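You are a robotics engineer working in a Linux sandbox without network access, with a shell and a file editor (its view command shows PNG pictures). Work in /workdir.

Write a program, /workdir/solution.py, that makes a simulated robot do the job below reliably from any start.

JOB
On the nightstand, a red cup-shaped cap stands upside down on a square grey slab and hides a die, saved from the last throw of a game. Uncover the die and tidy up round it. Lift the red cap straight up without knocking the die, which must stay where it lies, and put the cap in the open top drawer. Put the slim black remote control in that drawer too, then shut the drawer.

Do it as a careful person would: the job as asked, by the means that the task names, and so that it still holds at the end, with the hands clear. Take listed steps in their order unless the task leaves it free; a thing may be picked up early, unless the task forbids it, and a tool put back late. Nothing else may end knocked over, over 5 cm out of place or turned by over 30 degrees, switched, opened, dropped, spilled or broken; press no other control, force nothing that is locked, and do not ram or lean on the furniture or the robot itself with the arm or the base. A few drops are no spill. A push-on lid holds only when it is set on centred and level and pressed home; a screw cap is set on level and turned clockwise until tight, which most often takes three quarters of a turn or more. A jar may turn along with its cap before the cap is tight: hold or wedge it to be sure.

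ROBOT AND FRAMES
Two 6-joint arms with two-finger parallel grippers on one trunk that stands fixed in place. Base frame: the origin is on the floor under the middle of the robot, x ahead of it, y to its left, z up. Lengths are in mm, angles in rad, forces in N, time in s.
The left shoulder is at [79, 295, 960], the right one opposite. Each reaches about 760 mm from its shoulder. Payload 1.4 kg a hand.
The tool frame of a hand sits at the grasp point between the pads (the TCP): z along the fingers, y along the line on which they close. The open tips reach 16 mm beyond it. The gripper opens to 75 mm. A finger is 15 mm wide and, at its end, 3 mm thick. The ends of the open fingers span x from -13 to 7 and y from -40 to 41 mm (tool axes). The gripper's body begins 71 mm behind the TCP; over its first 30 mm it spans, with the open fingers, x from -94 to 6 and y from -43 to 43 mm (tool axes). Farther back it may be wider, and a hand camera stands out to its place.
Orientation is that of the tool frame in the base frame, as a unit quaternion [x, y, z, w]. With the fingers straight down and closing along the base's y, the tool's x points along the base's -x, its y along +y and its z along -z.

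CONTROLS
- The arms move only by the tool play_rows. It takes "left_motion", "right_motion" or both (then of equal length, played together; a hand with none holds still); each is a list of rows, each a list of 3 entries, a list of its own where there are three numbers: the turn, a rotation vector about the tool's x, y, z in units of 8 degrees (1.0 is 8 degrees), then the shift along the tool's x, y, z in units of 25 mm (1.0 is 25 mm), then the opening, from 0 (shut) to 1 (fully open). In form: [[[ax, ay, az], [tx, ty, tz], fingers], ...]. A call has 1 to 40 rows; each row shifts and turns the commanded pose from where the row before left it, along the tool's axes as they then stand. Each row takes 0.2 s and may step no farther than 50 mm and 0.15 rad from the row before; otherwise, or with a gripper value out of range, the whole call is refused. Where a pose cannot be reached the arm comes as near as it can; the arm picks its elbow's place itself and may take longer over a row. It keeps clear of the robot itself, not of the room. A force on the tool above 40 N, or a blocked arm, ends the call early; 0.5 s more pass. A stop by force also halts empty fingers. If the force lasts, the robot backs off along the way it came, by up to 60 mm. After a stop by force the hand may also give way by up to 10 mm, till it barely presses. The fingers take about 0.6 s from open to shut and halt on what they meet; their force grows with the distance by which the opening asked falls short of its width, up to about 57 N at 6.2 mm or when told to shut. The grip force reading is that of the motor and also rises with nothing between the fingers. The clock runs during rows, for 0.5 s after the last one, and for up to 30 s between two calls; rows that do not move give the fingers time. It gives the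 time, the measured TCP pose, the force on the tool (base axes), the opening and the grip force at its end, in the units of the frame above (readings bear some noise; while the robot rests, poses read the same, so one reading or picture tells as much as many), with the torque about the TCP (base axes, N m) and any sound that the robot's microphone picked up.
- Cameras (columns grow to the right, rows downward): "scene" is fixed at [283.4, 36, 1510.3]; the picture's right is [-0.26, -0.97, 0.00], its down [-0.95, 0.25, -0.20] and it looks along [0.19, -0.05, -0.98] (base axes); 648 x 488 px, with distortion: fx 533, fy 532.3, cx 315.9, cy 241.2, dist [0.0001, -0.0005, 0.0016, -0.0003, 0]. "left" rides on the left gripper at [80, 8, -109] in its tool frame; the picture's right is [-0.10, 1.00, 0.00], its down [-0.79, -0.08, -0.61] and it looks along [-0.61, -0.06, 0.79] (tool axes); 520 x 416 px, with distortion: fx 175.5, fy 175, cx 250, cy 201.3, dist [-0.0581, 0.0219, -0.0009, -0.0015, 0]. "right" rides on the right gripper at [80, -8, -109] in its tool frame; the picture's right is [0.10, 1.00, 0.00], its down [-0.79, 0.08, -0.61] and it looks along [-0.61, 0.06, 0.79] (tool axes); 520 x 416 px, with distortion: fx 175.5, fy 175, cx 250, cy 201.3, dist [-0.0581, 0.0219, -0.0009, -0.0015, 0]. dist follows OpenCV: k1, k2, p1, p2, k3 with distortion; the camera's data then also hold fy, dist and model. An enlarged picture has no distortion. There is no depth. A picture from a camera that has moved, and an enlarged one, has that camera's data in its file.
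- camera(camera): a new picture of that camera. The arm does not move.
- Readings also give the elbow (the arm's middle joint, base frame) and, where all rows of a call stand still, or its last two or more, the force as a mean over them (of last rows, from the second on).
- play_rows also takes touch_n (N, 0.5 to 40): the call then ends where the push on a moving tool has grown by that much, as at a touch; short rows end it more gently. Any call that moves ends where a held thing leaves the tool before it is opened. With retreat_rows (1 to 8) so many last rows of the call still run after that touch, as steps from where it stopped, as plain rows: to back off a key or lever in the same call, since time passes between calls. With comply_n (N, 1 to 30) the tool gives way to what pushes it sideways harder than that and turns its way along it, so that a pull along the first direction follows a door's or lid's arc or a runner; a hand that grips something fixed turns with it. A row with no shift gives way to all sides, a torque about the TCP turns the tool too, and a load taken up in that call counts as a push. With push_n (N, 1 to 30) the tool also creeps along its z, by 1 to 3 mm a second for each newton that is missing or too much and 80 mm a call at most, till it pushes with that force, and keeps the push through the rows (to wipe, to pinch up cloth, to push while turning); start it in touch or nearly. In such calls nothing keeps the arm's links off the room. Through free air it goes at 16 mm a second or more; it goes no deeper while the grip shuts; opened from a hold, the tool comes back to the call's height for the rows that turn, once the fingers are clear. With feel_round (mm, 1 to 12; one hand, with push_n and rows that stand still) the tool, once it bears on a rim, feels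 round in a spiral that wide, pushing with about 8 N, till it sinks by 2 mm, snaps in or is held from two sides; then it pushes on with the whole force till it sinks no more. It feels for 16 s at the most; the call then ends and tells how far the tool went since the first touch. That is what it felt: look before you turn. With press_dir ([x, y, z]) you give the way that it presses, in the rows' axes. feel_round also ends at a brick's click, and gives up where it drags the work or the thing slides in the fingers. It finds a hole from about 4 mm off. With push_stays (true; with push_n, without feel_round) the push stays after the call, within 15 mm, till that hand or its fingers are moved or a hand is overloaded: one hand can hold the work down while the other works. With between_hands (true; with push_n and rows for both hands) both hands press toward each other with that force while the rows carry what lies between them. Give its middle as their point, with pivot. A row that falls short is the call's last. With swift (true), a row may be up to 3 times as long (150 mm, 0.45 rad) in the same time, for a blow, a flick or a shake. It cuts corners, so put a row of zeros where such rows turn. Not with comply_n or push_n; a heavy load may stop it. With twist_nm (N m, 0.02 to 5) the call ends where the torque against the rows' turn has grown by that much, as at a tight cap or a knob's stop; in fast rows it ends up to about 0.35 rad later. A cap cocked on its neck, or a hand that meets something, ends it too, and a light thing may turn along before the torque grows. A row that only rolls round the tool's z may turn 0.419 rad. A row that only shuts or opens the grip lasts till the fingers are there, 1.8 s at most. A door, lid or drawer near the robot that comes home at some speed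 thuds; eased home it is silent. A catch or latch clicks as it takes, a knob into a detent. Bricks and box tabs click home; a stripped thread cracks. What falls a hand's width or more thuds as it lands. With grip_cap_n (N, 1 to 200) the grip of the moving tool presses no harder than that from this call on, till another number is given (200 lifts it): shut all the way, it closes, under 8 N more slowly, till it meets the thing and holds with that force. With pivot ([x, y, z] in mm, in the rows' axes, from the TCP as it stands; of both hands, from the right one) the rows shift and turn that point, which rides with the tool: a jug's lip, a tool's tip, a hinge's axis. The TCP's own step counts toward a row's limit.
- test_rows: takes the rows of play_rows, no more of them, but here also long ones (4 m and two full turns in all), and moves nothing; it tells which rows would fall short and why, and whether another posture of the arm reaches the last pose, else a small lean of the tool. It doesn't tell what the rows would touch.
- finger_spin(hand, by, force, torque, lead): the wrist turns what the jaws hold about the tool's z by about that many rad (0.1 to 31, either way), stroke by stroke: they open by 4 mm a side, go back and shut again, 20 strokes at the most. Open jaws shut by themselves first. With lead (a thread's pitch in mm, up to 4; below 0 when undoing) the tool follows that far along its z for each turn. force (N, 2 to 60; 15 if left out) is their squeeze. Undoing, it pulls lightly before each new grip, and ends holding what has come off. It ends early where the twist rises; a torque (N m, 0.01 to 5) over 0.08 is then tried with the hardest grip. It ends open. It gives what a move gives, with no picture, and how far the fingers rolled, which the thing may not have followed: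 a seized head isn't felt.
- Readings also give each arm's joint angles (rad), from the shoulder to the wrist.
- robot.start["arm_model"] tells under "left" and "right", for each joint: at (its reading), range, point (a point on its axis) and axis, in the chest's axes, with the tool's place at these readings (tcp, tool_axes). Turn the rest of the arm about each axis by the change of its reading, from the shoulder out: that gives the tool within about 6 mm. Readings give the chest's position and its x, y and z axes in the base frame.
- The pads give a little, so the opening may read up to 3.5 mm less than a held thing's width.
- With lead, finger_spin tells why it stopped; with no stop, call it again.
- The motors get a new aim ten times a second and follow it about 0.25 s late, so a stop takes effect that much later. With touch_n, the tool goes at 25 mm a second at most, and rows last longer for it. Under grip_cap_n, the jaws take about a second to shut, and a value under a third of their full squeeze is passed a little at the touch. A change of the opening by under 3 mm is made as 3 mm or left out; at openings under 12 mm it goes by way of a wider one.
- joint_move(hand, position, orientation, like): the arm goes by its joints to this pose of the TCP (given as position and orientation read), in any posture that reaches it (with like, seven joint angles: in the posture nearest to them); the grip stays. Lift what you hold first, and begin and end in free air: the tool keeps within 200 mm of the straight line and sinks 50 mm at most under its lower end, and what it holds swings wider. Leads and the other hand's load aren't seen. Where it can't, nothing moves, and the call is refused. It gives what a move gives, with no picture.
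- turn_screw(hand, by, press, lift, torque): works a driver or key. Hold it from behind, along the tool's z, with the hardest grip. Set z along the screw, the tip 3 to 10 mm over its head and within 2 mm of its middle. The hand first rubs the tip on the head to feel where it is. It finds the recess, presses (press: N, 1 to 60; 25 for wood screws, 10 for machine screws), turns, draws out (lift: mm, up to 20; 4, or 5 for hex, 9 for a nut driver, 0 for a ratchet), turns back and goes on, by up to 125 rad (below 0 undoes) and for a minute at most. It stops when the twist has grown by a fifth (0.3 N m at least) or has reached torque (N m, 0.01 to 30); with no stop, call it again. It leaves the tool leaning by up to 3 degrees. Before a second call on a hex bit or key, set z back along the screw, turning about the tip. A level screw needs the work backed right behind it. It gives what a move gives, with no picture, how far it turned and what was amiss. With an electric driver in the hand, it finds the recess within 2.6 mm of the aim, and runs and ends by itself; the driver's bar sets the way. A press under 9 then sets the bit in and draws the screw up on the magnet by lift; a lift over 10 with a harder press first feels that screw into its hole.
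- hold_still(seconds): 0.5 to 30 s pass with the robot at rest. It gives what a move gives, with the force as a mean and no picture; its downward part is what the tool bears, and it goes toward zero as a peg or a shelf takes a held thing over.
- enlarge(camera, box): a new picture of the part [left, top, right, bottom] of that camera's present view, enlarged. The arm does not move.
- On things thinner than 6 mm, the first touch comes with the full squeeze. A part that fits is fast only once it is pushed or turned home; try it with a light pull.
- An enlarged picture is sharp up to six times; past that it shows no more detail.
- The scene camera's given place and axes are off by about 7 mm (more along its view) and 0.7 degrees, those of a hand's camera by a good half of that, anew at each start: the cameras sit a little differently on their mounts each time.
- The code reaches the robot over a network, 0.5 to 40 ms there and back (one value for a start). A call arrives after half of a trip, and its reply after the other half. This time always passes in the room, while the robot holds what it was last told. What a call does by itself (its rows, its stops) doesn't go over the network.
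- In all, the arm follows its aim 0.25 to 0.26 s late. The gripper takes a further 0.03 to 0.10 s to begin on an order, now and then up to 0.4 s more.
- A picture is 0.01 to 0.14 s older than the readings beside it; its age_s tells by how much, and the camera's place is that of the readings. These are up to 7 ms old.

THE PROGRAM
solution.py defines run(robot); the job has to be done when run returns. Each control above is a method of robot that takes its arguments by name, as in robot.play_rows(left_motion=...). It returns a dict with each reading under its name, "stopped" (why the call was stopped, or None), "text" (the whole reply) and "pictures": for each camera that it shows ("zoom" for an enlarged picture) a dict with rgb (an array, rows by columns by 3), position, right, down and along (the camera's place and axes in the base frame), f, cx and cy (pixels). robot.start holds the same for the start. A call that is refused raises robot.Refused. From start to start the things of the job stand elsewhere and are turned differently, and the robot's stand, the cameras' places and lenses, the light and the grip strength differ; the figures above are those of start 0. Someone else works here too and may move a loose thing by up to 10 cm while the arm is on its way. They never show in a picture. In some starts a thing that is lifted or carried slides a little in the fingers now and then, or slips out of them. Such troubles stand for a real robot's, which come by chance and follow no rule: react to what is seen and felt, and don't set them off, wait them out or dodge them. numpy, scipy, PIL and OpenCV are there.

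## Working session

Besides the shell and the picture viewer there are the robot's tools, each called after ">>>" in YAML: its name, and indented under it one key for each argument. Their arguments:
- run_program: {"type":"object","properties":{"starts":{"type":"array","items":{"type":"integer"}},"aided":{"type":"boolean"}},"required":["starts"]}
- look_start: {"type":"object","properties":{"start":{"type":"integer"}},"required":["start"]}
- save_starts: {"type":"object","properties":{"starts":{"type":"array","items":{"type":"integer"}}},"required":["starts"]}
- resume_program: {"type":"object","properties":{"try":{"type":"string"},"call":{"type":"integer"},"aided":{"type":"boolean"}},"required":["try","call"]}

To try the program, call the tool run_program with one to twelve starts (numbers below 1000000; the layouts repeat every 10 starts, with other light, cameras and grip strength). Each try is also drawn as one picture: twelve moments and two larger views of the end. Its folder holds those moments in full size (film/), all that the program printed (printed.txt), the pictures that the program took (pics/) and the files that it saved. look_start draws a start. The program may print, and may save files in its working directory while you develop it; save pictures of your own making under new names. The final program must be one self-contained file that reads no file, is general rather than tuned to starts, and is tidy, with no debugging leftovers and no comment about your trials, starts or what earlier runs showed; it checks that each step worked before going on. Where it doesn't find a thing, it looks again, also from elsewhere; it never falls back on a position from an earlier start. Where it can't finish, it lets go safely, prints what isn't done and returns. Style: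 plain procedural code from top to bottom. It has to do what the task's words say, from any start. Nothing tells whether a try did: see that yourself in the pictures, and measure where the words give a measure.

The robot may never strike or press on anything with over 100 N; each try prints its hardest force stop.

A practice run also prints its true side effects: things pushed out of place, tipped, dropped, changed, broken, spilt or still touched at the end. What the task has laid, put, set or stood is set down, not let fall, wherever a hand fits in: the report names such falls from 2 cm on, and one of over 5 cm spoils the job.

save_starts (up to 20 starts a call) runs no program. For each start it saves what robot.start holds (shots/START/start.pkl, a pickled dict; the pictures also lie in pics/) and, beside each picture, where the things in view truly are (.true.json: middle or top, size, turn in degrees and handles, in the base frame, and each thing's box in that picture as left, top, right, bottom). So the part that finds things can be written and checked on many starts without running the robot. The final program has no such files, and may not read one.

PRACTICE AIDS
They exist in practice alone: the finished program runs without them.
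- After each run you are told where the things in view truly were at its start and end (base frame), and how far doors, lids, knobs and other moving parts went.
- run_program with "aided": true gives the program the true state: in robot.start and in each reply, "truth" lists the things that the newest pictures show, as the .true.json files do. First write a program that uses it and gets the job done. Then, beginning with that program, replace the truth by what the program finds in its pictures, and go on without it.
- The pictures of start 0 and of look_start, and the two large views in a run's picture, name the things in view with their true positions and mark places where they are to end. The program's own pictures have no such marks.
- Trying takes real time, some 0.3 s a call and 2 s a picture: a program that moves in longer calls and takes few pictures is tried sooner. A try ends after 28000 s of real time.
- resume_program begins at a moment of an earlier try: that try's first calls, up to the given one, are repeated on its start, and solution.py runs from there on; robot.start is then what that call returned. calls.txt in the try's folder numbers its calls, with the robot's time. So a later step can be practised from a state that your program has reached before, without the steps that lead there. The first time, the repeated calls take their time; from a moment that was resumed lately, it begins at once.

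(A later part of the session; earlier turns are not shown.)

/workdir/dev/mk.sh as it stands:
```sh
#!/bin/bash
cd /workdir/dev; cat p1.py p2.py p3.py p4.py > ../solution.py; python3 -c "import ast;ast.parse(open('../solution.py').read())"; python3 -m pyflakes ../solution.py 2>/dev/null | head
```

```bash
cd /workdir; cat dev/p2.py dev/p3.py
```

```text
# ---------------------------------------------------------------- the arms

SIDES = {"left": 1, "right": -1}
SHOULDER = np.array([60.0, 300.0, 960.0])
UPPER_ARM, FOREARM, FOREARM_OFFSET, WRIST_LINK = 264.0, 245.0, 60.0, 74.0
WRIST_TO_TCP = np.array([44.0, 0.0, 166.3])
JOINT_LOW = np.array([-2.5, -1.536, 0.035, -1.536, -1.536, -2.059])
JOINT_HIGH = np.array([2.5, 2.059, 3.054, 1.536, 1.536, 2.059])
BODY = np.array([[-160, 160, -450, 450, 775, 880], [-90, 90, -90, 90, 0, 775]], float)


def tool_axes(heading, tilt, roll=0.0):
    """Fingers down, closing across the heading, then leant so that they point along it by tilt."""
    return turn(2, heading) @ turn(1, np.pi - tilt) @ turn(0, roll)


def links(side, q):
    """Elbow, end of the forearm, wrist motor, TCP and the tool's axes at joint angles q."""
    axes = turn(2, q[..., 0])
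    shoulder = SHOULDER * [1, side, 1] + 20 * axes[..., 0]
    axes = axes @ turn(1, q[..., 1])
    elbow = shoulder + UPPER_ARM * axes[..., 2]
    axes = axes @ turn(1, q[..., 2])
    forearm = elbow + axes @ [-FOREARM_OFFSET, 0, FOREARM]
    axes = axes @ turn(1, q[..., 3])
    wrist = forearm + WRIST_LINK * axes[..., 2]
    tool = axes @ turn(0, q[..., 4]) @ turn(2, q[..., 5])
    return elbow, forearm, wrist - 75 * axes[..., 0], wrist + tool @ WRIST_TO_TCP, tool


def joint_angles(side, place, axes):
    """Joint angles for a tool pose, and by how many mm the arm could stretch farther."""
    wrist = place - axes @ WRIST_TO_TCP - SHOULDER * [1, side, 1]
    swing = np.arctan2(wrist[..., 1], wrist[..., 0])
    M = turn(2, -swing) @ axes
    pitch = np.arctan2(M[..., 0, 2], M[..., 2, 2]) % (2 * np.pi)
    out = np.hypot(wrist[..., 0], wrist[..., 1]) - 20 - WRIST_LINK * np.sin(pitch)
    up = wrist[..., 2] - WRIST_LINK * np.cos(pitch)
    span, lower = np.hypot(out, up), np.hypot(FOREARM, FOREARM_OFFSET)
    bend = np.arccos(np.clip((span ** 2 - UPPER_ARM ** 2 - lower ** 2) / (2 * UPPER_ARM * lower), -1, 1))
    lift = np.arctan2(out, up) - np.arctan2(lower * np.sin(bend), UPPER_ARM + lower * np.cos(bend))
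    elbow = bend + np.arctan2(FOREARM_OFFSET, FOREARM)
    q = np.stack([swing, lift, elbow, pitch - lift - elbow, -np.arcsin(np.clip(M[..., 1, 2], -1, 1)),
                  np.arctan2(M[..., 1, 0], M[..., 1, 1])], -1)
    return q, UPPER_ARM + lower - span


def solve(arm, place, axes):
    """Joint readings at which the tool truly has this pose, and the room (mm) left to the arm's limits."""
    q, stretch = joint_angles(arm.side, place - arm.shift, axes)
    q = q - arm.offsets
    return q, np.minimum(stretch, 150 * np.minimum(q - JOINT_LOW, JOINT_HIGH - q).min(-1))


def true_pose(arm, q):
    place, axes = links(arm.side, q + arm.offsets)[3:]
    return place + arm.shift, axes


# ---------------------------------------------------------------- room round the hand

FINGER_BALLS = np.array([[5, 1.5, 14, 2], [-4, 1.5, 11, 2], [4, 2.5, 0, 3], [-14, 2.5, 0, 3], [2, 5, -20, 5],
                         [-25, 5, -20, 5], [-3, 13, -50, 13], [-40, 13, -50, 13], [-78, 13, -64, 13]])
HAND_BALLS = np.array([[x, y, -86, 18] for x in (-78, -44, -10) for y in (-28, 28)]
                      + [[x, 0, -125, 13] for x in (2, 24, 46)]
                      + [[-44, 0, -120, 31], [-44, 0, -166, 35], [86, 0, -117, 24]], float)


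def arm_balls(arm, q, opening):
    """Balls (centres, radii) that cover the fingers, the hand and the forearm; the fingers come first."""
    elbow, forearm, motor, place, axes = links(arm.side, q + arm.offsets)
    finger = FINGER_BALLS + [0, opening / 2, 0, 0]
    balls = np.vstack([finger, finger * [1, -1, 1, 1], HAND_BALLS])
    centres = np.concatenate([place[..., None, :] + balls[:, :3] @ np.swapaxes(axes, -1, -2), np.stack(
        [motor, forearm, 0.7 * forearm + 0.3 * elbow, 0.4 * forearm + 0.6 * elbow], -2)], -2)
    return (centres + arm.shift).astype(np.float32), np.r_[balls[:, 3], 38, 52, 40, 40]


def box_distance(boxes, points):
    """Distance to the nearest of some boxes, each given as from and to along x, y and z."""
    squares = [sum(np.maximum(np.maximum(box[2 * k] - points[..., k], points[..., k] - box[2 * k + 1]), 0) ** 2
                   for k in range(3)) for box in np.asarray(boxes, np.float32)]
    return np.sqrt(np.min(squares, 0))


def drawer_boxes(opening):
    face = SHUT_FACE - opening
    return [[face, face + PANEL_THICK, -PANEL_HALF, PANEL_HALF, 0, PANEL_TOP],
            [face, face + FRONT_THICK, -OUTER_HALF, OUTER_HALF, 0, RIM],
            [face, SHUT_FACE, INNER_HALF, OUTER_HALF, 0, RIM], [face, SHUT_FACE, -OUTER_HALF, -INNER_HALF, 0, RIM]]


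def layer_distance(layer, points):
    """Distance of points in the nightstand's frame from a layer of things that stand on it."""
    cells = np.clip(((points[..., :2] - PLAN_CORNER) / PLAN_CELL + 0.5).astype(int), 0, PLAN_SIZE - 1)
    return np.hypot(layer.distance[cells[..., 0], cells[..., 1]], np.maximum(points[..., 2] - layer.top, 0))


def room_round(world, arm, q, opening, boxes):
    """The least gap (mm) between the arm and the robot's body, the furniture and the things that stand about.

    Above the top the fingers are placed precisely: there they may touch it, and their gaps count double.
    """
    centres, radii = arm_balls(arm, q, opening)
    parked = [box for other in world.arms if other is not arm for box in other.parked_boxes]
    body = box_distance([*BODY, *parked], centres - arm.shift.astype(np.float32)) - radii
    local = into(world.stand, centres).astype(np.float32)
    near = np.min([box_distance(boxes + SURROUNDINGS, local)]
                  + [layer_distance(layer, local) for layer in world.layers], 0) - radii
    top = box_distance([[0, TOP_DEPTH, -TOP_HALF, TOP_HALF, TOP_UNDERSIDE, TOP]], local) - radii
    precise = (np.arange(len(radii)) < 2 * len(FINGER_BALLS)) & (local[..., 2] > TOP)
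    return np.minimum(body, np.where(precise, 2 * near, np.minimum(near, top))).min(-1)


def room_at(world, arm, places, axes, opening, boxes, enough=0):
    """The room that the arm's limits and the surroundings leave at each of many tool poses."""
    q, room = solve(arm, places, axes)
    able = room > enough
    room[able] = np.minimum(room[able], room_round(world, arm, q[able], opening, boxes))
    return np.where(able, room, -99)


# ---------------------------------------------------------------- what stands about

PLAN_CORNER, PLAN_CELL, PLAN_SIZE = np.array([-400.0, -500.0]), 2.0, 500
PLAN = (PLAN_CORNER + PLAN_CELL * grid(range(PLAN_SIZE), range(PLAN_SIZE))).reshape(PLAN_SIZE, PLAN_SIZE, 2)
SURROUNDINGS = [[TOP_DEPTH, 900, -900, 900, 0, 2000],         # the wall
                [-900, 900, -900, -TOP_HALF - 70, 0, 700],    # the bed
                [330, TOP_DEPTH, -310, -55, 0, 1200]]         # the lamp


def make_layer(mask, top):
    return SimpleNamespace(mask=mask, top=top,
                           distance=PLAN_CELL * cv2.distanceTransform((~mask).astype(np.uint8), cv2.DIST_L2, 5))


def plan_view(world, view, height):
    return sample(view, view.rgb, outof(world.stand, np.dstack([PLAN, np.full(PLAN.shape[:2], height)])))


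def morph(mask, operation, size):
    disc = cv2.getStructuringElement(cv2.MORPH_ELLIPSE, (size, size))
    return cv2.morphologyEx(mask.astype(np.uint8), operation, disc) > 0


def footprint(world, thing, pose, margin):
    """The cells of the plan that a thing covers, widened by a margin."""
    rim = thing.outline[:, :2] + margin * thing.outline[:, 2:4]
    corners = into(world.stand, outof(pose, np.c_[rim, np.zeros(len(rim))]))[:, :2]
    cells = np.round((corners - PLAN_CORNER) / PLAN_CELL).astype(np.int32)[:, ::-1]
    return cv2.fillConvexPoly(np.zeros(PLAN.shape[:2], np.uint8), cv2.convexHull(cells), 1) > 0


def things_on_top(world, view):
    """Where something other than bare wood shows, at the top's height and a little above it."""
    covered = (PLAN[..., 0] > 8) & (PLAN[..., 0] < TOP_DEPTH - 8) & (np.abs(PLAN[..., 1]) < TOP_HALF - 8)
    for height in (TOP + 2, TOP + 14):
        r, g, b = cv2.split(plan_view(world, view, height))
        covered &= ~((g - b > 0.12 * r) & (r - b > 0.2 * r) & (r > 70))
    return morph(morph(covered, cv2.MORPH_OPEN, 5), cv2.MORPH_CLOSE, 5)


def things_in_drawer(world, view):
    """Where packets and where coins lie on the drawer's floor; what is out of view counts as a packet."""
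    inside = ((PLAN[..., 0] > SHUT_FACE - world.opening + FRONT_THICK + 12) & (PLAN[..., 0] < -4)
              & (np.abs(PLAN[..., 1]) < INNER_HALF - 12))
    r, g, b = cv2.split(cv2.GaussianBlur(plan_view(world, view, FLOOR + 8), (0, 0), 0.8) + 1)
    tint, yellow = g / r, (g - b) / r
    usual = cv2.medianBlur(np.uint8(200 * np.where(inside & (tint < 1.2), tint, np.nanmedian(tint[inside]))), 41) / 200
    wrapper = (tint < usual - 0.06) & (g < 0.9 * cv2.medianBlur(np.uint8(np.clip(np.nan_to_num(g), 0, 255)), 21))
    other = inside & (wrapper | (yellow < np.where(tint > usual + 0.05, 0.75, 0.55) * np.nanmedian(yellow[inside])))
    other = morph(morph(other, cv2.MORPH_CLOSE, 3), cv2.MORPH_OPEN, 3)
    packets = (inside & np.isnan(r)).astype(np.uint8)
    for contour in cv2.findContours(other.astype(np.uint8), cv2.RETR_EXTERNAL, cv2.CHAIN_APPROX_SIMPLE)[0]:
        if PLAN_CELL * cv2.minEnclosingCircle(contour)[1] > 18:
            cv2.fillPoly(packets, [contour], 1)
    return packets > 0, other


# ---------------------------------------------------------------- planning a move

UP = np.array([0.0, 0.0, 1.0])
CARRY, HOVER = 668.0, 695.0
CAP = SimpleNamespace(
    name="cap", round=True, outline=round_outline(28.0, 50.0), feature=redness_of, height=CAP_HEIGHT,
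    body=grid([0], [0], [0]), radius=CAP_RADIUS, width=2 * CAP_RADIUS, opening=74.0, squeeze=12,
    grips=grid([0], np.radians([-10, 0, 10, 17, 24, 31, 38, 44])),
    stances=grid(np.radians(np.arange(0, 360, 10)), [0]))
REMOTE = SimpleNamespace(
    name="remote", round=False, outline=box_outline(139.0, 33.0, 13.0, 12, 5), feature=blackness_of,
    height=REMOTE_HEIGHT, body=grid([-56, -28, 0, 28, 56], [0], [0]), radius=19.0, width=REMOTE_WIDTH,
    opening=45.0, squeeze=40, grips=grid([-25, 0, 25, 45, 56], np.radians([-10, 0, 10, 20, 29, 37, 44])),
    stances=grid([0, np.pi], np.radians([0, -9, 9])))
SLAB = SimpleNamespace(outline=box_outline(89.0, 89.0, 17.0, 8, 8))


def grasp_pose(thing, pose, grip, stance):
    """The tool's place and axes on a thing.

    A grip is (distance behind the thing's middle, tilt) and lasts while the thing is held; a stance is
    (heading relative to the thing, roll) and may be chosen anew where the thing is set down.
    """
    heading, tilt, roll = pose[..., 3] + stance[..., 0], grip[1], stance[..., 1]
    axes = tool_axes(heading, tilt, roll)
    tips_down = 0.5 + 8 * np.cos(tilt) + max(7 * np.sin(tilt), -3 * np.sin(tilt)) + 17 * np.abs(np.sin(roll))
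    pads = np.stack(np.broadcast_arrays(pose[..., 0] - grip[0] * np.cos(heading),
                                        pose[..., 1] - grip[0] * np.sin(heading),
                                        pose[..., 2] + (28 if thing.round else tips_down)), -1)
    return pads - axes @ ([-3, 0, 2] if thing.round else [0, 0, 8]), axes


def risk(room):
    return np.where(room > -3, 4 * np.exp(-np.maximum(room, -3) / 5.5), np.inf)


def walls(world):
    """The open drawer and the nightstand's carcass."""
    return drawer_boxes(world.opening) + [[0, TOP_DEPTH, -TOP_HALF, TOP_HALF, 0, TOP_UNDERSIDE]]


def free_spots(world, thing, in_drawer):
    """Poses at which the thing could lie, and the risk of putting it there."""
    yaws = [0] if thing.round else np.radians(np.arange(0, 180, 15))
    if in_drawer:
        spots = grid(np.arange(SHUT_FACE - world.opening + 50, -20, 8), np.arange(-180, 181, 8), [FLOOR], yaws)
    else:
        spots = grid(np.arange(45, 300, 25), np.arange(-200, 201, 25), [TOP], yaws)
    body = outof(spots[:, None], thing.body)
    room = np.min([layer_distance(layer, body) for layer in world.layers], 0)
    if in_drawer:
        room = np.minimum(room, box_distance(walls(world), body))
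        coins = np.clip(thing.radius + 8 - layer_distance(world.coins, body), 0, 15).mean(1) / 15
    else:
        room = np.minimum(room, np.minimum(body[..., 0], TOP_HALF - np.abs(body[..., 1]))) - 10
        coins = 0
    cost = risk(room.min(1) - thing.radius) + 0.6 * coins
    spots = np.c_[outof(world.stand, spots[:, :3]), spots[:, 3] + world.stand[3]]
    for spot in world.barred:
        cost[np.linalg.norm(spots[:, :3] - spot[:3], axis=1) < 25] = np.inf
    return spots[cost < 2.5], cost[cost < 2.5]


def grasp_risks(world, thing, arm, grip, spots):
    """For each spot, the risk of taking the thing or leaving it there with this grip, and the best stance."""
    places, axes = grasp_pose(thing, spots[:, None], grip, thing.stances)
    rise = np.broadcast_to(np.where(spots[:, 2] < TOP, CARRY, HOVER)[:, None] - spots[:, 2:3], places.shape[:2])
    room = room_at(world, arm, places, axes, thing.opening, walls(world))
    for part in (1, 0.6):
        able = room > -3
        above = places[able] + part * rise[able][:, None] * UP
        room[able] = np.minimum(room[able], room_at(world, arm, above, axes[able], thing.opening, walls(world)))
    cost = risk(room) + 1.5 * np.abs(thing.stances[:, 1]) + 0.02 * solve(arm, places, axes)[0][..., 5] ** 2
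    return cost.min(1) + 0.1 * (grip[0] / 50) ** 4 + 0.05 * grip[1] ** 2, cost.argmin(1)


def plan_routes(world, thing, pose):
    """The least risk of bringing a thing to each free spot of the drawer, by way of the top if need be.

    Each spot also gets the first move of its route: which hand, which grip, and where to.
    """
    (rests, rest_risk), (goals, goal_risk) = free_spots(world, thing, False), free_spots(world, thing, True)
    spots = np.vstack([pose, rests, goals])
    holds = list(itertools.product(world.arms, thing.grips))
    risks, stances = map(np.array, zip(*(grasp_risks(world, thing, arm, grip, spots) for arm, grip in holds)))
    lying = np.r_[np.inf, rest_risk + 0.25, goal_risk]
    total = (risks[:, :1] + risks).min(0) + lying
    first = np.c_[(risks[:, :1] + risks).argmin(0), np.arange(len(spots))]
    for _ in range(2):
        taken = (risks + total)[:, :1 + len(rests)]
        again = taken.min(1, keepdims=True) + risks + lying
        better = again.min(0) < total
        first[better] = first[taken.argmin(1)[again.argmin(0)]][better]
        total = np.minimum(total, again.min(0))
    moves = [SimpleNamespace(arm=holds[hold][0], grip=holds[hold][1], goal=spots[to],
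                             take=thing.stances[stances[hold, 0]], leave=thing.stances[stances[hold, to]])
             for hold, to in first[1 + len(rests):]]
    return goals, total[1 + len(rests):], moves


def plan_move(world, thing, pose, later):
    """The next move of a thing; a round one leaves room for what is to follow it into the drawer."""
    goals, total, moves = plan_routes(world, thing, pose)
    if later is not None and len(goals):
        spots, risks = later
        body = outof(spots[:, None], REMOTE.body)
        gaps = np.array([np.linalg.norm(body - goal[:3], axis=-1).min(1) for goal in goals])
        total = total + np.minimum(risk(gaps - thing.radius - REMOTE.radius - 6) + risks, 20).min(1, initial=20)
    if not np.isfinite(total).any():
        raise Unfinished(f"no hand can bring the {thing.name} into the drawer")
    m = moves[total.argmin()]; dbg("plan", thing.name, "risk", total.min(), m.arm.name, "d", m.grip[0], "tilt", np.degrees(m.grip[1]), "final", into(world.stand, goals[total.argmin()][:3]))  # dbg
    for p, st in ((pose, m.take), (m.goal, m.leave)): q, rm = solve(m.arm, *grasp_pose(thing, p, m.grip, st)); dbg("   uvz", into(world.stand, p[:3]), "head", np.degrees(p[3] + st[0]) % 360, "roll", np.degrees(st[1]), "reach", rm, "room", room_round(world, m.arm, q, thing.opening, walls(world)))  # dbg
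    return moves[total.argmin()]


def plan_rest(world, thing, move):
    """A spot on the top where a hand can leave what it holds."""
    spots, lying = free_spots(world, thing, False)
    risks, stances = grasp_risks(world, thing, move.arm, move.grip, spots)
    best = (risks + lying).argmin()
    return altered(move, goal=spots[best], leave=thing.stances[stances[best]])


# ---------------------------------------------------------------- planning a push on the drawer

STRADDLE_WIDE, STRADDLE_NARROW, STAND_OFF = 75.0, 44.0, 30.0


def strokes(world):
    """Ways to push the drawer: the tool's place when it is shut, its axes, and the grip's opening.

    Either the fingers straddle the front panel from above and the outer one pushes, or they are shut
    and their tips push on the panel's face.
    """
    yaw = world.stand[3]
    across, side, tilt = grid(np.arange(-160, 161, 40), [-1, 1], np.radians([-15, 0, 15, 30])).T
    axes = tool_axes(yaw + side * np.pi / 2, tilt)
    tips = np.c_[np.full(len(side), SHUT_FACE + STRADDLE_NARROW / 2), across, np.full(len(side), PANEL_TOP - 30)]
    yield outof(world.stand, tips) - axes @ [2, 0, 16], axes, STRADDLE_NARROW
    across, height, heading, tilt, spin = grid(
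        [-190, -140, -95, 95, 140, 190], [445, 475, 505, 535], np.radians(np.arange(-45, 46, 15)),
        np.radians([25, 35, 45, 55, 65]), np.radians([-90, -45, 0, 45, 90])).T
    axes = tool_axes(yaw + heading, tilt) @ turn(2, spin)
    tips = np.c_[np.full(len(spin), SHUT_FACE - 4), across, height]
    yield outof(world.stand, tips) - axes @ [2, 0, 16], axes, 0.0


def plan_stroke(world):
    """The stroke that brings the drawer farthest in with room to spare, and the opening it ends at."""
    inward = turn(2, world.stand[3])[:, 0]
    stops = np.linspace(world.opening, 0, 2 + int(world.opening // 15))
    face = SHUT_FACE - world.opening
    front = drawer_boxes(world.opening - 3) + [[face - 32, face, -60, 60, 470, 500]]
    choices = []
    for arm, (places, axes, opening) in itertools.product(world.arms, strokes(world)):
        def room_with(move, width=opening, boxes=[]):
            return room_at(world, arm, places + move, axes, width, boxes)

        touching = -world.opening * inward
        entry = touching - (0 if opening else STAND_OFF) * inward
        rise = (PANEL_TOP + 50 - places[:, 2:]) * UP
        room = np.min([room_with(entry + part * rise, opening and STRADDLE_WIDE) for part in (0, 0.5, 1)], 0)
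        room[np.min([room_with(touching, boxes=front), room_with(entry + 0.3 * rise, boxes=front)], 0) < 0] = -99
        places, axes, room, rise = places[room > 8], axes[room > 8], room[room > 8], rise[room > 8]
        lean = np.abs(axes[:, :, 2] @ np.cross(UP, inward)) + np.abs(into(world.stand, places)[:, 1]) / 1000
        for stop in stops[1:]:
            room = np.minimum(room, room_with(-stop * inward))
            back = -(stop + (0 if opening else STAND_OFF + 10)) * inward
            cost = risk(np.minimum(room, room_with(back + rise)) - 4) + 0.2 * lean + (stop > 0) * (0.5 + stop / 100)
            if np.isfinite(cost).any():
                k = cost.argmin()
                choices.append(SimpleNamespace(cost=cost[k], arm=arm, place=places[k], axes=axes[k], rise=rise[k],
                                               opening=opening, stop=stop, inward=inward, room=room[k]))
    if not choices:
        raise Unfinished("no hand can push the drawer farther in")
    return min(choices, key=lambda stroke: stroke.cost)
```

```bash
cd /workdir; cat dev/p4.py
```

```text
# ---------------------------------------------------------------- moving an arm

FRICTION = np.array([3, 13, 5, 3, 3, 3]) * 1e-3
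NEAR_ENOUGH = np.array([1, 1.5, 2, 3, 4, 6]) * 1e-3
FULL_OPENING = 75.0


def tool_reading(arm, reply):
    return (np.array(reply[arm.name + "_position"], float),
            Rotation.from_quat(reply[arm.name + "_orientation"]).as_matrix())


def take_readings(arm, reply):
    a = np.delete(reply[arm.name + "_joint angles"], 2)
    arm.q = np.array([-arm.side * a[0], a[1], a[2], a[3], -arm.side * (a[4] - np.pi / 2), -arm.side * a[5]])
    arm.width = reply[arm.name + "_grip_width"]
    arm.report = reply["text"]
    arm.force = np.array(reply[arm.name + "_wrist_force"])  # dbg
    [dbg("SOUND", reply["t"], l) for l in reply["text"].split("\n") if "heard" in l]  # dbg


def make_arm(robot, name):
    """An arm's state: what it reads and was last told, and what is known of its errors."""
    arm = SimpleNamespace(name=name, side=SIDES[name], offsets=np.zeros(6), shift=np.zeros(3), sightings=[],
                          opening=FULL_OPENING, mount_score=0.0, parked=False, parked_boxes=[])
    take_readings(arm, robot.start)
    arm.aim = arm.q
    view, (place, axes) = make_view(robot.start["pictures"][name]), tool_reading(arm, robot.start)
    arm.stated_mount = arm.mount = (view.place - place) @ axes
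    arm.mount_axes = axes.T @ view.axes
    return arm


def play(world, arm, path, **options):
    """Lead an arm through a list of joint angles, one row each; False if it was cut short."""
    arm.parked = False
    path = np.clip(path, np.maximum(JOINT_LOW + 0.01, [-9, -9, 0.3, -9, -9, -9]), JOINT_HIGH - 0.01)
    for first in range(0, len(path), 40):
        part = np.vstack([arm.aim, path[first:first + 40]])
        places, axes = links(arm.side, part)[3:]
        turns = np.degrees(Rotation.from_matrix(np.swapaxes(axes[:-1], 1, 2) @ axes[1:]).as_rotvec()) / 8
        shifts = np.einsum("nji,nj->ni", axes[:-1], np.diff(places, axis=0)) / 25
        rows = [[a, b, float(arm.opening / FULL_OPENING)] for a, b in zip(turns.tolist(), shifts.tolist())]
        try:
            reply = world.robot.play_rows(**{arm.name + "_motion": rows}, **options)
        except world.robot.Refused:
            dbg("CUT refused")  # dbg
            return False
        take_readings(arm, reply)
        if reply["stopped"] or "out of reach" in reply["text"]:
            dbg("CUT", reply["t"], reply["stopped"], "" if reply["stopped"] else reply["text"][-200:].replace("\n", " "))  # dbg
            arm.aim = arm.q
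            return False
        arm.aim = part[-1]
    return True


def between(arm, start, end, step):
    """Joint angles from start to end, at most about step mm of the tool's way apart."""
    way = np.linalg.norm(np.diff(links(arm.side, np.linspace(start, end, 9))[3], axis=0), axis=1).sum()
    count = int(max(way / step, np.abs(end - start).sum() / 0.09)) + 1
    return np.linspace(start, end, count + 1)[1:]


def travel(world, arm, place, axes, step=22):
    """Go by the joints to a pose in free air, round by a higher or farther one if the direct way is tight."""
    goal = solve(arm, place, axes)[0]
    middle, middle_axes = true_pose(arm, (arm.aim + goal) / 2)
    detours = [solve(arm, middle + offset, middle_axes) for offset in grid([0, 50, 100], [0], [0, 50, 100])[1:]]
    paths = [between(arm, arm.aim, goal, step)] + [
        np.vstack([between(arm, arm.aim, via, step), between(arm, via, goal, step)])
        for via, room in detours if room > 0]
    low = min(place[2], true_pose(arm, arm.aim)[0][2]) - 5
    rooms = [min(room_round(world, arm, path, arm.opening, walls(world)).min(),
                 20 + true_pose(arm, path)[0][:, 2].min() - low, 20) for path in paths]
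    dbg("travel", arm.name, "path", int(np.argmax(rooms)), "room", max(rooms))  # dbg
    return play(world, arm, np.vstack([paths[int(np.argmax(rooms))], goal]))


def creep(world, arm, place, axes, step=5):
    """One move toward a pose. Each joint is first led through its friction, and keeps the lead it needed."""
    error = solve(arm, place, axes)[0] - arm.q
    moving, way, lead = np.abs(error) > NEAR_ENOUGH, np.sign(error), arm.aim - arm.q
    start = arm.q + np.where(moving, way * np.maximum(way * lead, FRICTION), lead)
    return play(world, arm, np.vstack([between(arm, arm.aim, start, 40),
                                       between(arm, start, start + moving * error, step)]))


def glide(world, arm, place, axes, stride=45, step=12):
    """Go to a pose along a straight line, with a correction after every stride."""
    start = true_pose(arm, arm.q)[0]
    count = int(np.linalg.norm(place - start) / stride) + 1
    return all(creep(world, arm, stop, axes, step) for stop in np.linspace(start, place, count + 1)[1:])


def settle(world, arm, place, axes, within=1.5):
    for _ in range(4):
        if np.linalg.norm(true_pose(arm, arm.q)[0] - place) < within or not creep(world, arm, place, axes):
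            break
    dbg("settle", true_pose(arm, arm.q)[0] - place, "lead", (arm.aim - arm.q) * 1e3)  # dbg
    return np.linalg.norm(true_pose(arm, arm.q)[0] - place)


def set_fingers(world, arm, opening, **options):
    arm.opening = opening
    play(world, arm, [arm.aim] * 6, **options)


def rise_to(world, arm, height):
    place, axes = true_pose(arm, arm.q)
    if place[2] < height - 5:
        glide(world, arm, np.r_[place[:2], height], axes, stride=70, step=20)


def choose_parking(world, arm):
    """Choose where an arm waits: clear of the furniture, and hiding as little as can be from the scene camera."""
    swing, out = grid(np.radians(np.arange(0, 76, 15)), [220, 290]).T
    places = np.c_[SHOULDER[0] + out * np.cos(swing), arm.side * (SHOULDER[1] + out * np.sin(swing)),
                   np.full(len(out), 900)]
    postures = joint_angles(arm.side, places, tool_axes(arm.side * swing, 0.0))[0]
    centres, radii = arm_balls(arm, postures, FULL_OPENING)
    centres, radii = np.hstack([centres, links(arm.side, postures)[0][:, None]]), np.r_[radii, 55]
    across = np.arange(-240, 241, 40)
    rays = outof(world.stand, np.vstack([grid(np.arange(0, 361, 40), across, [TOP]),
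                                         grid(np.arange(-240, 0, 40), across, [FLOOR, RIM])])) - world.scene.place
    rays /= np.linalg.norm(rays, axis=1, keepdims=True)
    gaps = np.linalg.norm(np.cross((centres - world.scene.place)[:, :, None], rays), axis=-1) - radii[:, None]
    hidden = np.clip(1 - gaps.min(1) / 40, 0, 1).mean(1)
    room = room_round(world, arm, postures, FULL_OPENING, walls(world))
    best = (hidden + 0.01 * swing + out / 20000 + np.maximum(60 - room, 0) / 100).argmin()
    dbg("parking", arm.name, places[best], "hidden", hidden[best], hidden[0], "room", room[best])  # dbg
    arm.parking, arm.parked = postures[best], False
    arm.parked_boxes = [np.c_[(centres[best] - radii[:, None]).min(0), (centres[best] + radii[:, None]).max(0)].ravel()]


def park(world, arm):
    """Bring an arm to its parking place; the move by the joints makes sure of what it was last told."""
    if arm.parked:
        return
    place, axes = links(arm.side, arm.parking)[3:]
    travel(world, arm, *true_pose(arm, arm.parking), step=35)
    take_readings(arm, world.robot.joint_move(hand=arm.name, position=place.tolist(),
                                              orientation=Rotation.from_matrix(axes).as_quat().tolist()))
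    arm.aim, arm.parked = arm.parking, True


# ---------------------------------------------------------------- looking

SEEN_ENOUGH = 0.5
FINGER_EDGES = [(12, 2.5, -5), (8, 3.0, -10), (4, 3.7, -12), (0, 4.4, -16.7), (-5, 5.3, -20), (-10, 6.2, -23.5),
                (-15, 7.4, -26.4), (-20, 9.4, -29.8), (-25, 11.5, -33)]


def find_mount(world, arm):
    """Correct the hand camera's place on the hand by where it sees the open fingers."""
    view = make_view(world.robot.enlarge(camera=arm.name, box=[165, 140, 340, 280])["pictures"]["zoom"])
    view = altered(view, place=arm.stated_mount, axes=arm.mount_axes)
    half = arm.width / 2
    outline = np.array([row for s in (1, -1) for z, thick, back in FINGER_EDGES
                        for row in ([7, s * (half + thick), 0, s, z, z, 1], [back, s * half, 0, -s, z, z, 1])])
    darkness = -2 * np.log(cv2.GaussianBlur(view.rgb[..., 0], (0, 0), 1.0) + 15)
    best = np.zeros(4)
    for step, reach in ((2, 2.5), (0.6, 1.2), (0.2, 0.6)):
        tries = best + step * grid(range(-5, 6), range(-5, 6), range(-5, 6), [0])
        scores = contrast(view, darkness, outline, tries, reach) - 1e-4 * (tries ** 2).sum(1)
        best = tries[scores.argmax()]
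    dbg("mount", arm.name, best[:3], scores.max())  # dbg
    if scores.max() > max(arm.mount_score, 0.3):
        arm.mount, arm.mount_score = arm.stated_mount - best[:3], scores.max()


def learn_errors(arm):
    """Fit joint offsets and a shift to the hand's sightings; the newest counts most."""
    readings, places, axes = map(np.array, zip(*arm.sightings[-8:]))
    axes = axes @ arm.mount_axes.T
    places = places - axes @ arm.mount
    weights = np.r_[np.full(len(readings) - 1, 0.25), 1][:, None]

    def misses(x):
        place, tool = links(arm.side, readings + x[3:])[3:]
        twist = Rotation.from_matrix(tool @ np.swapaxes(axes, 1, 2)).as_rotvec()
        return np.r_[(weights * np.c_[(place + x[:3] - places) / 0.7, twist / 0.005]).ravel(),
                     x / [12, 12, 12, 0.015, 0.015, 0.02, 0.05, 0.05, 0.05]]

    before = true_pose(arm, arm.q)  # dbg
    x = least_squares(misses, np.r_[arm.shift, arm.offsets], x_scale=[1] * 3 + [0.003] * 6).x
    arm.shift, arm.offsets = x[:3], x[3:]
    dbg("look", arm.name, locate.info[:2], "surprise", places[-1] - before[0], np.degrees(Rotation.from_matrix(axes[-1] @ before[1].T).as_rotvec()), "shift", arm.shift, "offs", np.degrees(arm.offsets))  # dbg


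def hand_view(world, arm, match=True):
    """A picture from a hand; where it shows enough of the top, it also tells where the hand truly is."""
    place, axes = true_pose(arm, arm.q)
    view = altered(make_view(world.robot.camera(camera=arm.name)["pictures"][arm.name]),
                   place=place + axes @ arm.mount, axes=axes @ arm.mount_axes)
    if not match:
        return view
    located = locate(world, view, (16, 6, 3) if arm.sightings else (45, 20, 8, 3))
    if located is None or arm.sightings and np.linalg.norm(located.place - view.place) > 25:
        dbg("look", arm.name, "no match")  # dbg
        return view
    arm.sightings.append((arm.q, located.place, located.axes))
    learn_errors(arm)
    return located


def scene_view(world, corners):
    """The scene camera's enlarged picture of the space between some corners of the nightstand's frame."""
    pixels = project(world.scene, outof(world.stand, corners))
    size = np.array(world.scene.rgb.shape[1::-1])
    low, high = np.clip(pixels.min(0) - 5, 0, size), np.clip(pixels.max(0) + 5, 0, size)
    return make_view(world.robot.enlarge(camera="scene", box=[int(x) for x in (*low, *high)])["pictures"]["zoom"])


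def view_of_top(world):
    return scene_view(world, grid([0, 400], [-TOP_HALF, TOP_HALF], [TOP]))


def view_of_drawer(world):
    return scene_view(world, grid([-300, 0], [-OUTER_HALF, OUTER_HALF], [FLOOR, PANEL_TOP]))


def lookout(world, arm, target):
    """Bring a hand to where its camera sees a place of the nightstand's frame, and take a picture."""
    spots = outof(world.stand, grid(np.arange(-250, 301, 25), np.arange(-250, 251, 25), [765]))
    heading = np.arctan2(spots[:, 1] - arm.side * SHOULDER[1], spots[:, 0] - SHOULDER[0])
    axes = tool_axes(heading, np.radians(15))
    seen = spots + 40 * turn(2, heading)[:, :, 0]
    cost = np.linalg.norm(into(world.stand, seen)[:, :2] - target, axis=1)
    best = np.where(room_at(world, arm, spots, axes, FULL_OPENING, walls(world)) > 30, cost, np.inf).argmin()
    arm.opening = FULL_OPENING
    travel(world, arm, spots[best], axes[best], step=35)
    if arm.mount_score < 0.7:
        find_mount(world, arm)
    return hand_view(world, arm)


def find_on(world, view, thing, height, near=None):
    """The likeliest pose of a thing that lies at this height, on the top or in the drawer, and its score."""
    yaws = [0] if thing.round else np.radians(np.arange(0, 180, 10))
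    depths = np.arange(0, 450, 10) if height >= TOP else np.arange(SHUT_FACE - world.opening + FRONT_THICK, 10, 10)
    half = TOP_HALF if height >= TOP else INNER_HALF
    seeds = grid(depths, np.arange(-half, half, 10), [height], yaws)
    seeds[:, :3] = outof(world.stand, seeds[:, :3])
    if near is not None:
        seeds = seeds[np.linalg.norm(seeds[:, :2] - near[:2], axis=1) < 25]
    feature = thing.feature(view.rgb)
    pose, score = fit_outline(view, feature, thing.outline, seeds, 10, 0 if thing.round else 0.17)
    if near is None:
        score = min(score, *(0.15 + contrast(view, feature, side, pose[None], 3)[0]
                             for side in np.split(thing.outline, 2)))
    score > 0.45 and dbg("find", thing.name, into(world.stand, pose[:3]), "yaw", np.degrees(pose[3]) % 180, "score", score)  # dbg
    return pose, score


def follow_slab(world, view):
    """Look for the slab round where it last was."""
    seeds = grid(np.arange(-110, 111, 10), np.arange(-110, 111, 10), [0], np.radians(np.arange(0, 90, 10)))
    seeds += [*world.slab[:2], TOP, 0]
    pose, score = fit_outline(view, light_greyness_of(view.rgb), SLAB.outline, seeds, 10, 0.17)
    dbg("slab", into(world.stand, pose[:3]), score)  # dbg
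    if score > SEEN_ENOUGH:
        world.slab = pose


def on_slab(world, pose):
    """Whether the cap is on the slab, as it is until the slab has first been seen."""
    return world.slab is None or np.abs(into(world.slab, pose[:3])[:2]).max() < 45


def find_thing(world, top_view, drawer_view, thing):
    pose, score = max(find_on(world, top_view, thing, TOP), find_on(world, drawer_view, thing, FLOOR),
                      key=lambda found: found[1])
    if thing.round and pose[2] == TOP and on_slab(world, pose):
        pose, score = find_on(world, top_view, thing, TOP + SLAB_HEIGHT)
    return pose if score > SEEN_ENOUGH else None


def whereabouts(world, views, thing):
    """A thing's pose in the survey's views; failing that, as a hand sees it, or the scene camera past that hand."""
    pose = find_thing(world, *views, thing)
    for target, arm in itertools.product(([200, 80], [-110, 0], [200, -100]), world.arms):
        if pose is not None:
            break
        view = lookout(world, arm, target)
        pose = find_thing(world, view, view, thing)
        if pose is None:
            pose = find_thing(world, view_of_top(world), view_of_drawer(world), thing)
        park(world, arm)
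    if pose is None:
        raise Unfinished(f"the {thing.name} is nowhere to be seen")
    return pose


def survey(world):
    """With the hands parked, note the drawer's opening and what stands on the top and lies in the drawer."""
    for arm in world.arms:
        park(world, arm)
    top_view, drawer_view = view_of_top(world), view_of_drawer(world)
    world.opening = find_opening(drawer_view, world.stand) or world.opening
    world.grain, world.seen = grain_of(top_view, top_points(world.stand, TOP))
    world.clutter = things_on_top(world, top_view)
    world.packets, coins = things_in_drawer(world, drawer_view)
    world.coins = make_layer(coins, FLOOR)
    if world.slab is not None:
        follow_slab(world, top_view)
    dbg("survey opening", world.opening)  # dbg
    return top_view, drawer_view


def set_layers(world, thing, poses):
    """What a hand has to keep clear of while it moves this thing."""
    cap, others = poses["cap"], world.clutter & ~footprint(world, thing, poses[thing.name], 30 if thing.round else 8)
    packets = world.packets & ~footprint(world, thing, poses[thing.name], 25)
    world.layers = [make_layer(others, TOP + 20), make_layer(packets, FLOOR + 18)]
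    if not thing.round:
        world.layers.append(make_layer(footprint(world, CAP, cap, 0), cap[2] + CAP_HEIGHT))
    if not on_slab(world, cap):
        world.layers.append(make_layer(footprint(world, SLAB, world.slab, -15), TOP + SLAB_HEIGHT + 22))


# ---------------------------------------------------------------- the steps of the job

def find_again(world, view, thing, pose):
    """A thing's pose as a hand sees it, with its heading kept; None if it is no longer there."""
    seen, score = find_on(world, view, thing, pose[2], near=pose)
    if score < SEEN_ENOUGH:
        return None
    seen[3] = pose[3] + (0 if thing.round else (seen[3] - pose[3] + np.pi / 2) % np.pi - np.pi / 2)
    dbg("   moved by", seen[:2] - pose[:2], np.degrees(seen[3] - pose[3]))  # dbg
    return seen if np.linalg.norm(seen[:2] - pose[:2]) < 18 and abs(seen[3] - pose[3]) < 0.15 else None


def holds(arm, thing):
    return arm.opening == 0 and thing.width - 9 < arm.width < thing.width + 6


def pick_up(world, thing, pose, move):
    """Take a thing and lift it straight up; give up early if it has moved or isn't held."""
    arm = move.arm
    place, axes = grasp_pose(thing, pose, move.grip, move.take)
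    room = room_round(world, arm, solve(arm, place, axes)[0], thing.opening, walls(world))
    arm.opening = min(thing.opening + np.clip(room - 12, 0, 14), FULL_OPENING)
    if not travel(world, arm, place + (HOVER - pose[2]) * UP, axes):
        return
    for rise in (48 if thing.round else 32, 5):
        pose = find_again(world, hand_view(world, arm), thing, pose)
        if pose is None:
            return
        place, axes = grasp_pose(thing, pose, move.grip, move.take)
        if not glide(world, arm, place + rise * UP, axes, stride=25, step=8):
            return
    if thing.round:
        # Arriving from below leaves every joint ready to go on upward, so that the lift starts straight.
        creep(world, arm, place - 4 * UP, axes)
        settle(world, arm, place, axes)
    else:
        lower_to_rest(world, arm, place, axes)
    miss = true_pose(arm, arm.q)[0] - place
    if np.linalg.norm(miss[:2]) > 9 or miss[2] > 8:
        dbg("MISS", miss)  # dbg
        return
    view = hand_view(world, arm, match=False); find_again(world, view, thing, pose)  # dbg
    set_fingers(world, arm, 0.0, grip_cap_n=thing.squeeze)
    dbg("gripped", arm.width, true_pose(arm, arm.q)[0] - place)  # dbg
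    start = true_pose(arm, arm.q)[0]
    move.higher = start[2] - place[2]
    for rise in (3, 6, 10, 15, 22, 30, 40) if thing.round else (4, 9, 16, 30):
        if not (holds(arm, thing) and creep(world, arm, start + rise * UP, axes)):
            return
        dbg("   lift", true_pose(arm, arm.q)[0] - start, arm.width)  # dbg
    glide(world, arm, start + (CARRY - pose[2]) * UP, axes)


def lower_to_rest(world, arm, place, axes):
    """Lower a hand till it or its load is borne, and tell how far above the expected place that is."""
    held_back = 0.0
    for _ in range(70):
        height = true_pose(arm, arm.q)[0][2]
        if not creep(world, arm, np.r_[place[:2], height - 4], axes):
            break
        if not held_back:
            touching = arm.aim
        above = true_pose(arm, arm.q)[0][2] - place[2]
        sunk = height - place[2] - above
        held_back = held_back + 4 - sunk if sunk < 2 else 0.0
        dbg("   lower", true_pose(arm, arm.q)[0] - place, "held", held_back, "F", arm.force)  # dbg
        if held_back > (7 if above < 6 else 20):
            play(world, arm, between(arm, arm.aim, touching, 8))
            break
    return true_pose(arm, arm.q)[0][2] - place[2]


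def put_down(world, thing, move):
    """Carry a held thing to its spot and set it down; False if it is lost or can't be got there."""
    arm = move.arm
    place, axes = grasp_pose(thing, move.goal, move.grip, move.leave)
    place = place + move.higher * UP
    above = place + (CARRY - move.goal[2]) * UP
    rise_to(world, arm, above[2])
    if not (holds(arm, thing) and travel(world, arm, above, axes, step=18) and holds(arm, thing)):
        return False
    hand_view(world, arm)
    settle(world, arm, above, axes, within=3)
    if not (holds(arm, thing) and glide(world, arm, place + 14 * UP, axes) and holds(arm, thing)):
        return False
    return lower_to_rest(world, arm, place, axes) < 25


def let_go(world, arm, thing):
    """Open the fingers just enough, and draw the hand straight up."""
    if arm.opening < thing.opening:
        set_fingers(world, arm, thing.opening - 3, grip_cap_n=200)
    place, axes = true_pose(arm, arm.q)
    for rise in (6, 16, 32):
        creep(world, arm, place + rise * UP, axes)
    rise_to(world, arm, HOVER + (25 if place[2] > TOP else -15))


def stow(world, thing, poses):
    """Bring a thing into the drawer, move by move, with a fresh look before each move and after the last."""
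    for _ in range(10):
        views = survey(world)
        for each in (CAP, REMOTE) if thing.round else (REMOTE,):
            poses[each.name] = whereabouts(world, views, each)
        pose, later = poses[thing.name], None
        if pose[2] < TOP:
            return
        if thing.round:
            set_layers(world, REMOTE, {**poses, "cap": pose * [1, 1, 0, 0]})
            later = plan_routes(world, REMOTE, poses["remote"])[:2]
        set_layers(world, thing, poses)
        move = plan_move(world, thing, pose, later)
        pick_up(world, thing, pose, move)
        for _ in range(3):
            if not holds(move.arm, thing) or put_down(world, thing, move):
                break
            dbg("PUT DOWN FAILED", move.arm.width)  # dbg
            if holds(move.arm, thing):
                world.barred.append(move.goal)
                move = plan_rest(world, thing, move)
        else:
            lower_to_rest(world, move.arm, *true_pose(move.arm, move.arm.q))
        let_go(world, move.arm, thing)
    raise Unfinished(f"the {thing.name} could not be brought into the drawer")


def push_drawer(world, stroke):
    """Make one stroke. The last one ends with a slow push against the drawer's stop, firm unless it was heard."""
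    arm, axes, inward = stroke.arm, stroke.axes, stroke.inward

    def way_left():
        return (stroke.place - true_pose(arm, arm.q)[0]) @ inward

    def joints_at(left):
        return solve(arm, stroke.place - left * inward, axes)[0]

    entry = stroke.place - (world.opening + (0 if stroke.opening else STAND_OFF)) * inward
    arm.opening = STRADDLE_WIDE if stroke.opening else 0.0
    if travel(world, arm, entry + stroke.rise, axes, step=30) and glide(world, arm, entry, axes):
        if stroke.opening:
            set_fingers(world, arm, stroke.opening)
        held_back, home, left, going = 0.0, False, way_left(), True
        while going and held_back < (12 if home else 40 if left < 5 else 70) and left > (stroke.stop or -40) + 3:
            stride = 6 if held_back else np.clip(left - (stroke.stop or 30), 6, 30)
            going = play(world, arm, between(arm, arm.aim, arm.aim + joints_at(left - stride) - joints_at(left), 5))
            gained, left = left - way_left(), way_left()
            held_back = held_back + stride - gained if gained < 0.5 * stride else 0.0
            home = home or left < 25 and "heard" in arm.report
            dbg("   push left", left, "off", into(world.stand, true_pose(arm, arm.q)[0])[1:] - into(world.stand, stroke.place)[1:], "F", -arm.force @ inward, held_back, home)  # dbg
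        world.opening = min(world.opening, max(left, 0.0))
        play(world, arm, between(arm, arm.aim, joints_at(left + (0 if stroke.opening else 10)), 8))
        if not stroke.opening:
            glide(world, arm, stroke.place - (left + STAND_OFF + 10) * inward, axes)
    rise_to(world, arm, (stroke.place + stroke.rise)[2])
    park(world, arm)


def shut_drawer(world):
    world.layers = [make_layer(world.clutter, TOP + 40)]
    for _ in range(5):
        stroke = plan_stroke(world)
        dbg("stroke", stroke.arm.name, stroke.opening, "from", world.opening, "to", stroke.stop, "uvz", into(world.stand, stroke.place), "z", turn(2, -world.stand[3]) @ stroke.axes[:, 2] * 10, "room", stroke.room)  # dbg
        push_drawer(world, stroke)
        seen = find_opening(view_of_drawer(world), world.stand)
        dbg("opening felt", world.opening, "seen", seen)  # dbg
        if seen is not None and seen > 70:
            world.opening = seen
        elif world.opening < 12:
            return
    raise Unfinished("the drawer is not shut")


def get_bearings(world):
    """Find the nightstand, again with the arms out of the way; then let each hand find out where it truly is."""
    world.scene = make_view(world.robot.start["pictures"]["scene"])
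    for attempt in range(3):
        stand, score = find_nightstand(world.scene)
        opening = find_opening(world.scene, stand)
        dbg("stand", stand[:2], np.degrees(stand[3]), score, "opening", opening)  # dbg
        world.stand, world.opening = stand, opening or 0.0
        if attempt and score > 0.2 and opening:
            break
        for arm in world.arms:
            choose_parking(world, arm)
            park(world, arm)
        world.scene = make_view(world.robot.camera(camera="scene")["pictures"]["scene"])
    else:
        raise Unfinished("the nightstand with its open drawer was not found")
    views = survey(world)
    for arm in world.arms:
        for target in ([150, 0], [120, 120], [100, -100]):
            lookout(world, arm, target)
            if arm.sightings:
                break
        park(world, arm)
    world.slab = whereabouts(world, views, CAP)


def run(robot):
    world = SimpleNamespace(robot=robot, arms=[make_arm(robot, name) for name in SIDES], layers=[], slab=None,
                            barred=[])
    poses = {}
    try:
        get_bearings(world)
        stow(world, CAP, poses)
        stow(world, REMOTE, poses)
        shut_drawer(world)
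    except (Unfinished, robot.Refused) as trouble:
        print("Not done:", trouble)
    finally:  # dbg
        open("dbg.txt", "w").write("\n".join(LOG) + "\n")  # dbg
```

```bash
cd /workdir; dev/mk.sh; cat dev/lg.py; ls runs | tail -20
```

```text
import sys,re
for d in sys.argv[1:]:
    print('==',d); out=[]; prev=''
    L=[l.rstrip() for l in open(d+'/dbg.txt')]
    for i,l in enumerate(L):
        nxt=L[i+1] if i+1<len(L) else ''
        if re.match(r'travel .* room 20$|survey|slab|mount',l): continue
        if l.startswith('   lift') and nxt.startswith('   lift'): continue
        if l.startswith('   lower') and nxt.startswith('   lower'): continue
        if l.startswith('   push') and nxt.startswith('   push'): continue
        if l.startswith('find') and nxt.startswith('   moved'): prev=l.split('score')[1]; continue
        if l.startswith('   moved'): l+=' s'+prev
        l=re.sub(r' shift .*| lead .*| F \[.*| yaw 0\.00| roll 0\.00','',l); l=re.sub(r'\.00?\b(?!\d)','',l); l=l.replace(', ',' ').replace('surprise ','').strip()
        if l==(out[-1] if out else ''): continue
        out.append(l)
    s=''
    for l in out: s+=('\n' if re.match('plan|stroke|gripped|CUT|PUT',l) else '; ')+l
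    print(s)
005_start4
005_start5
005_start6
005_start7
005_start8
005_start9
007_start6
008_start6
009_start11
009_start12
009_start15
010_start17
010_start22
010_start25
011_start13
011_start14
011_start18
011_start19
011_start20
012_start14
```

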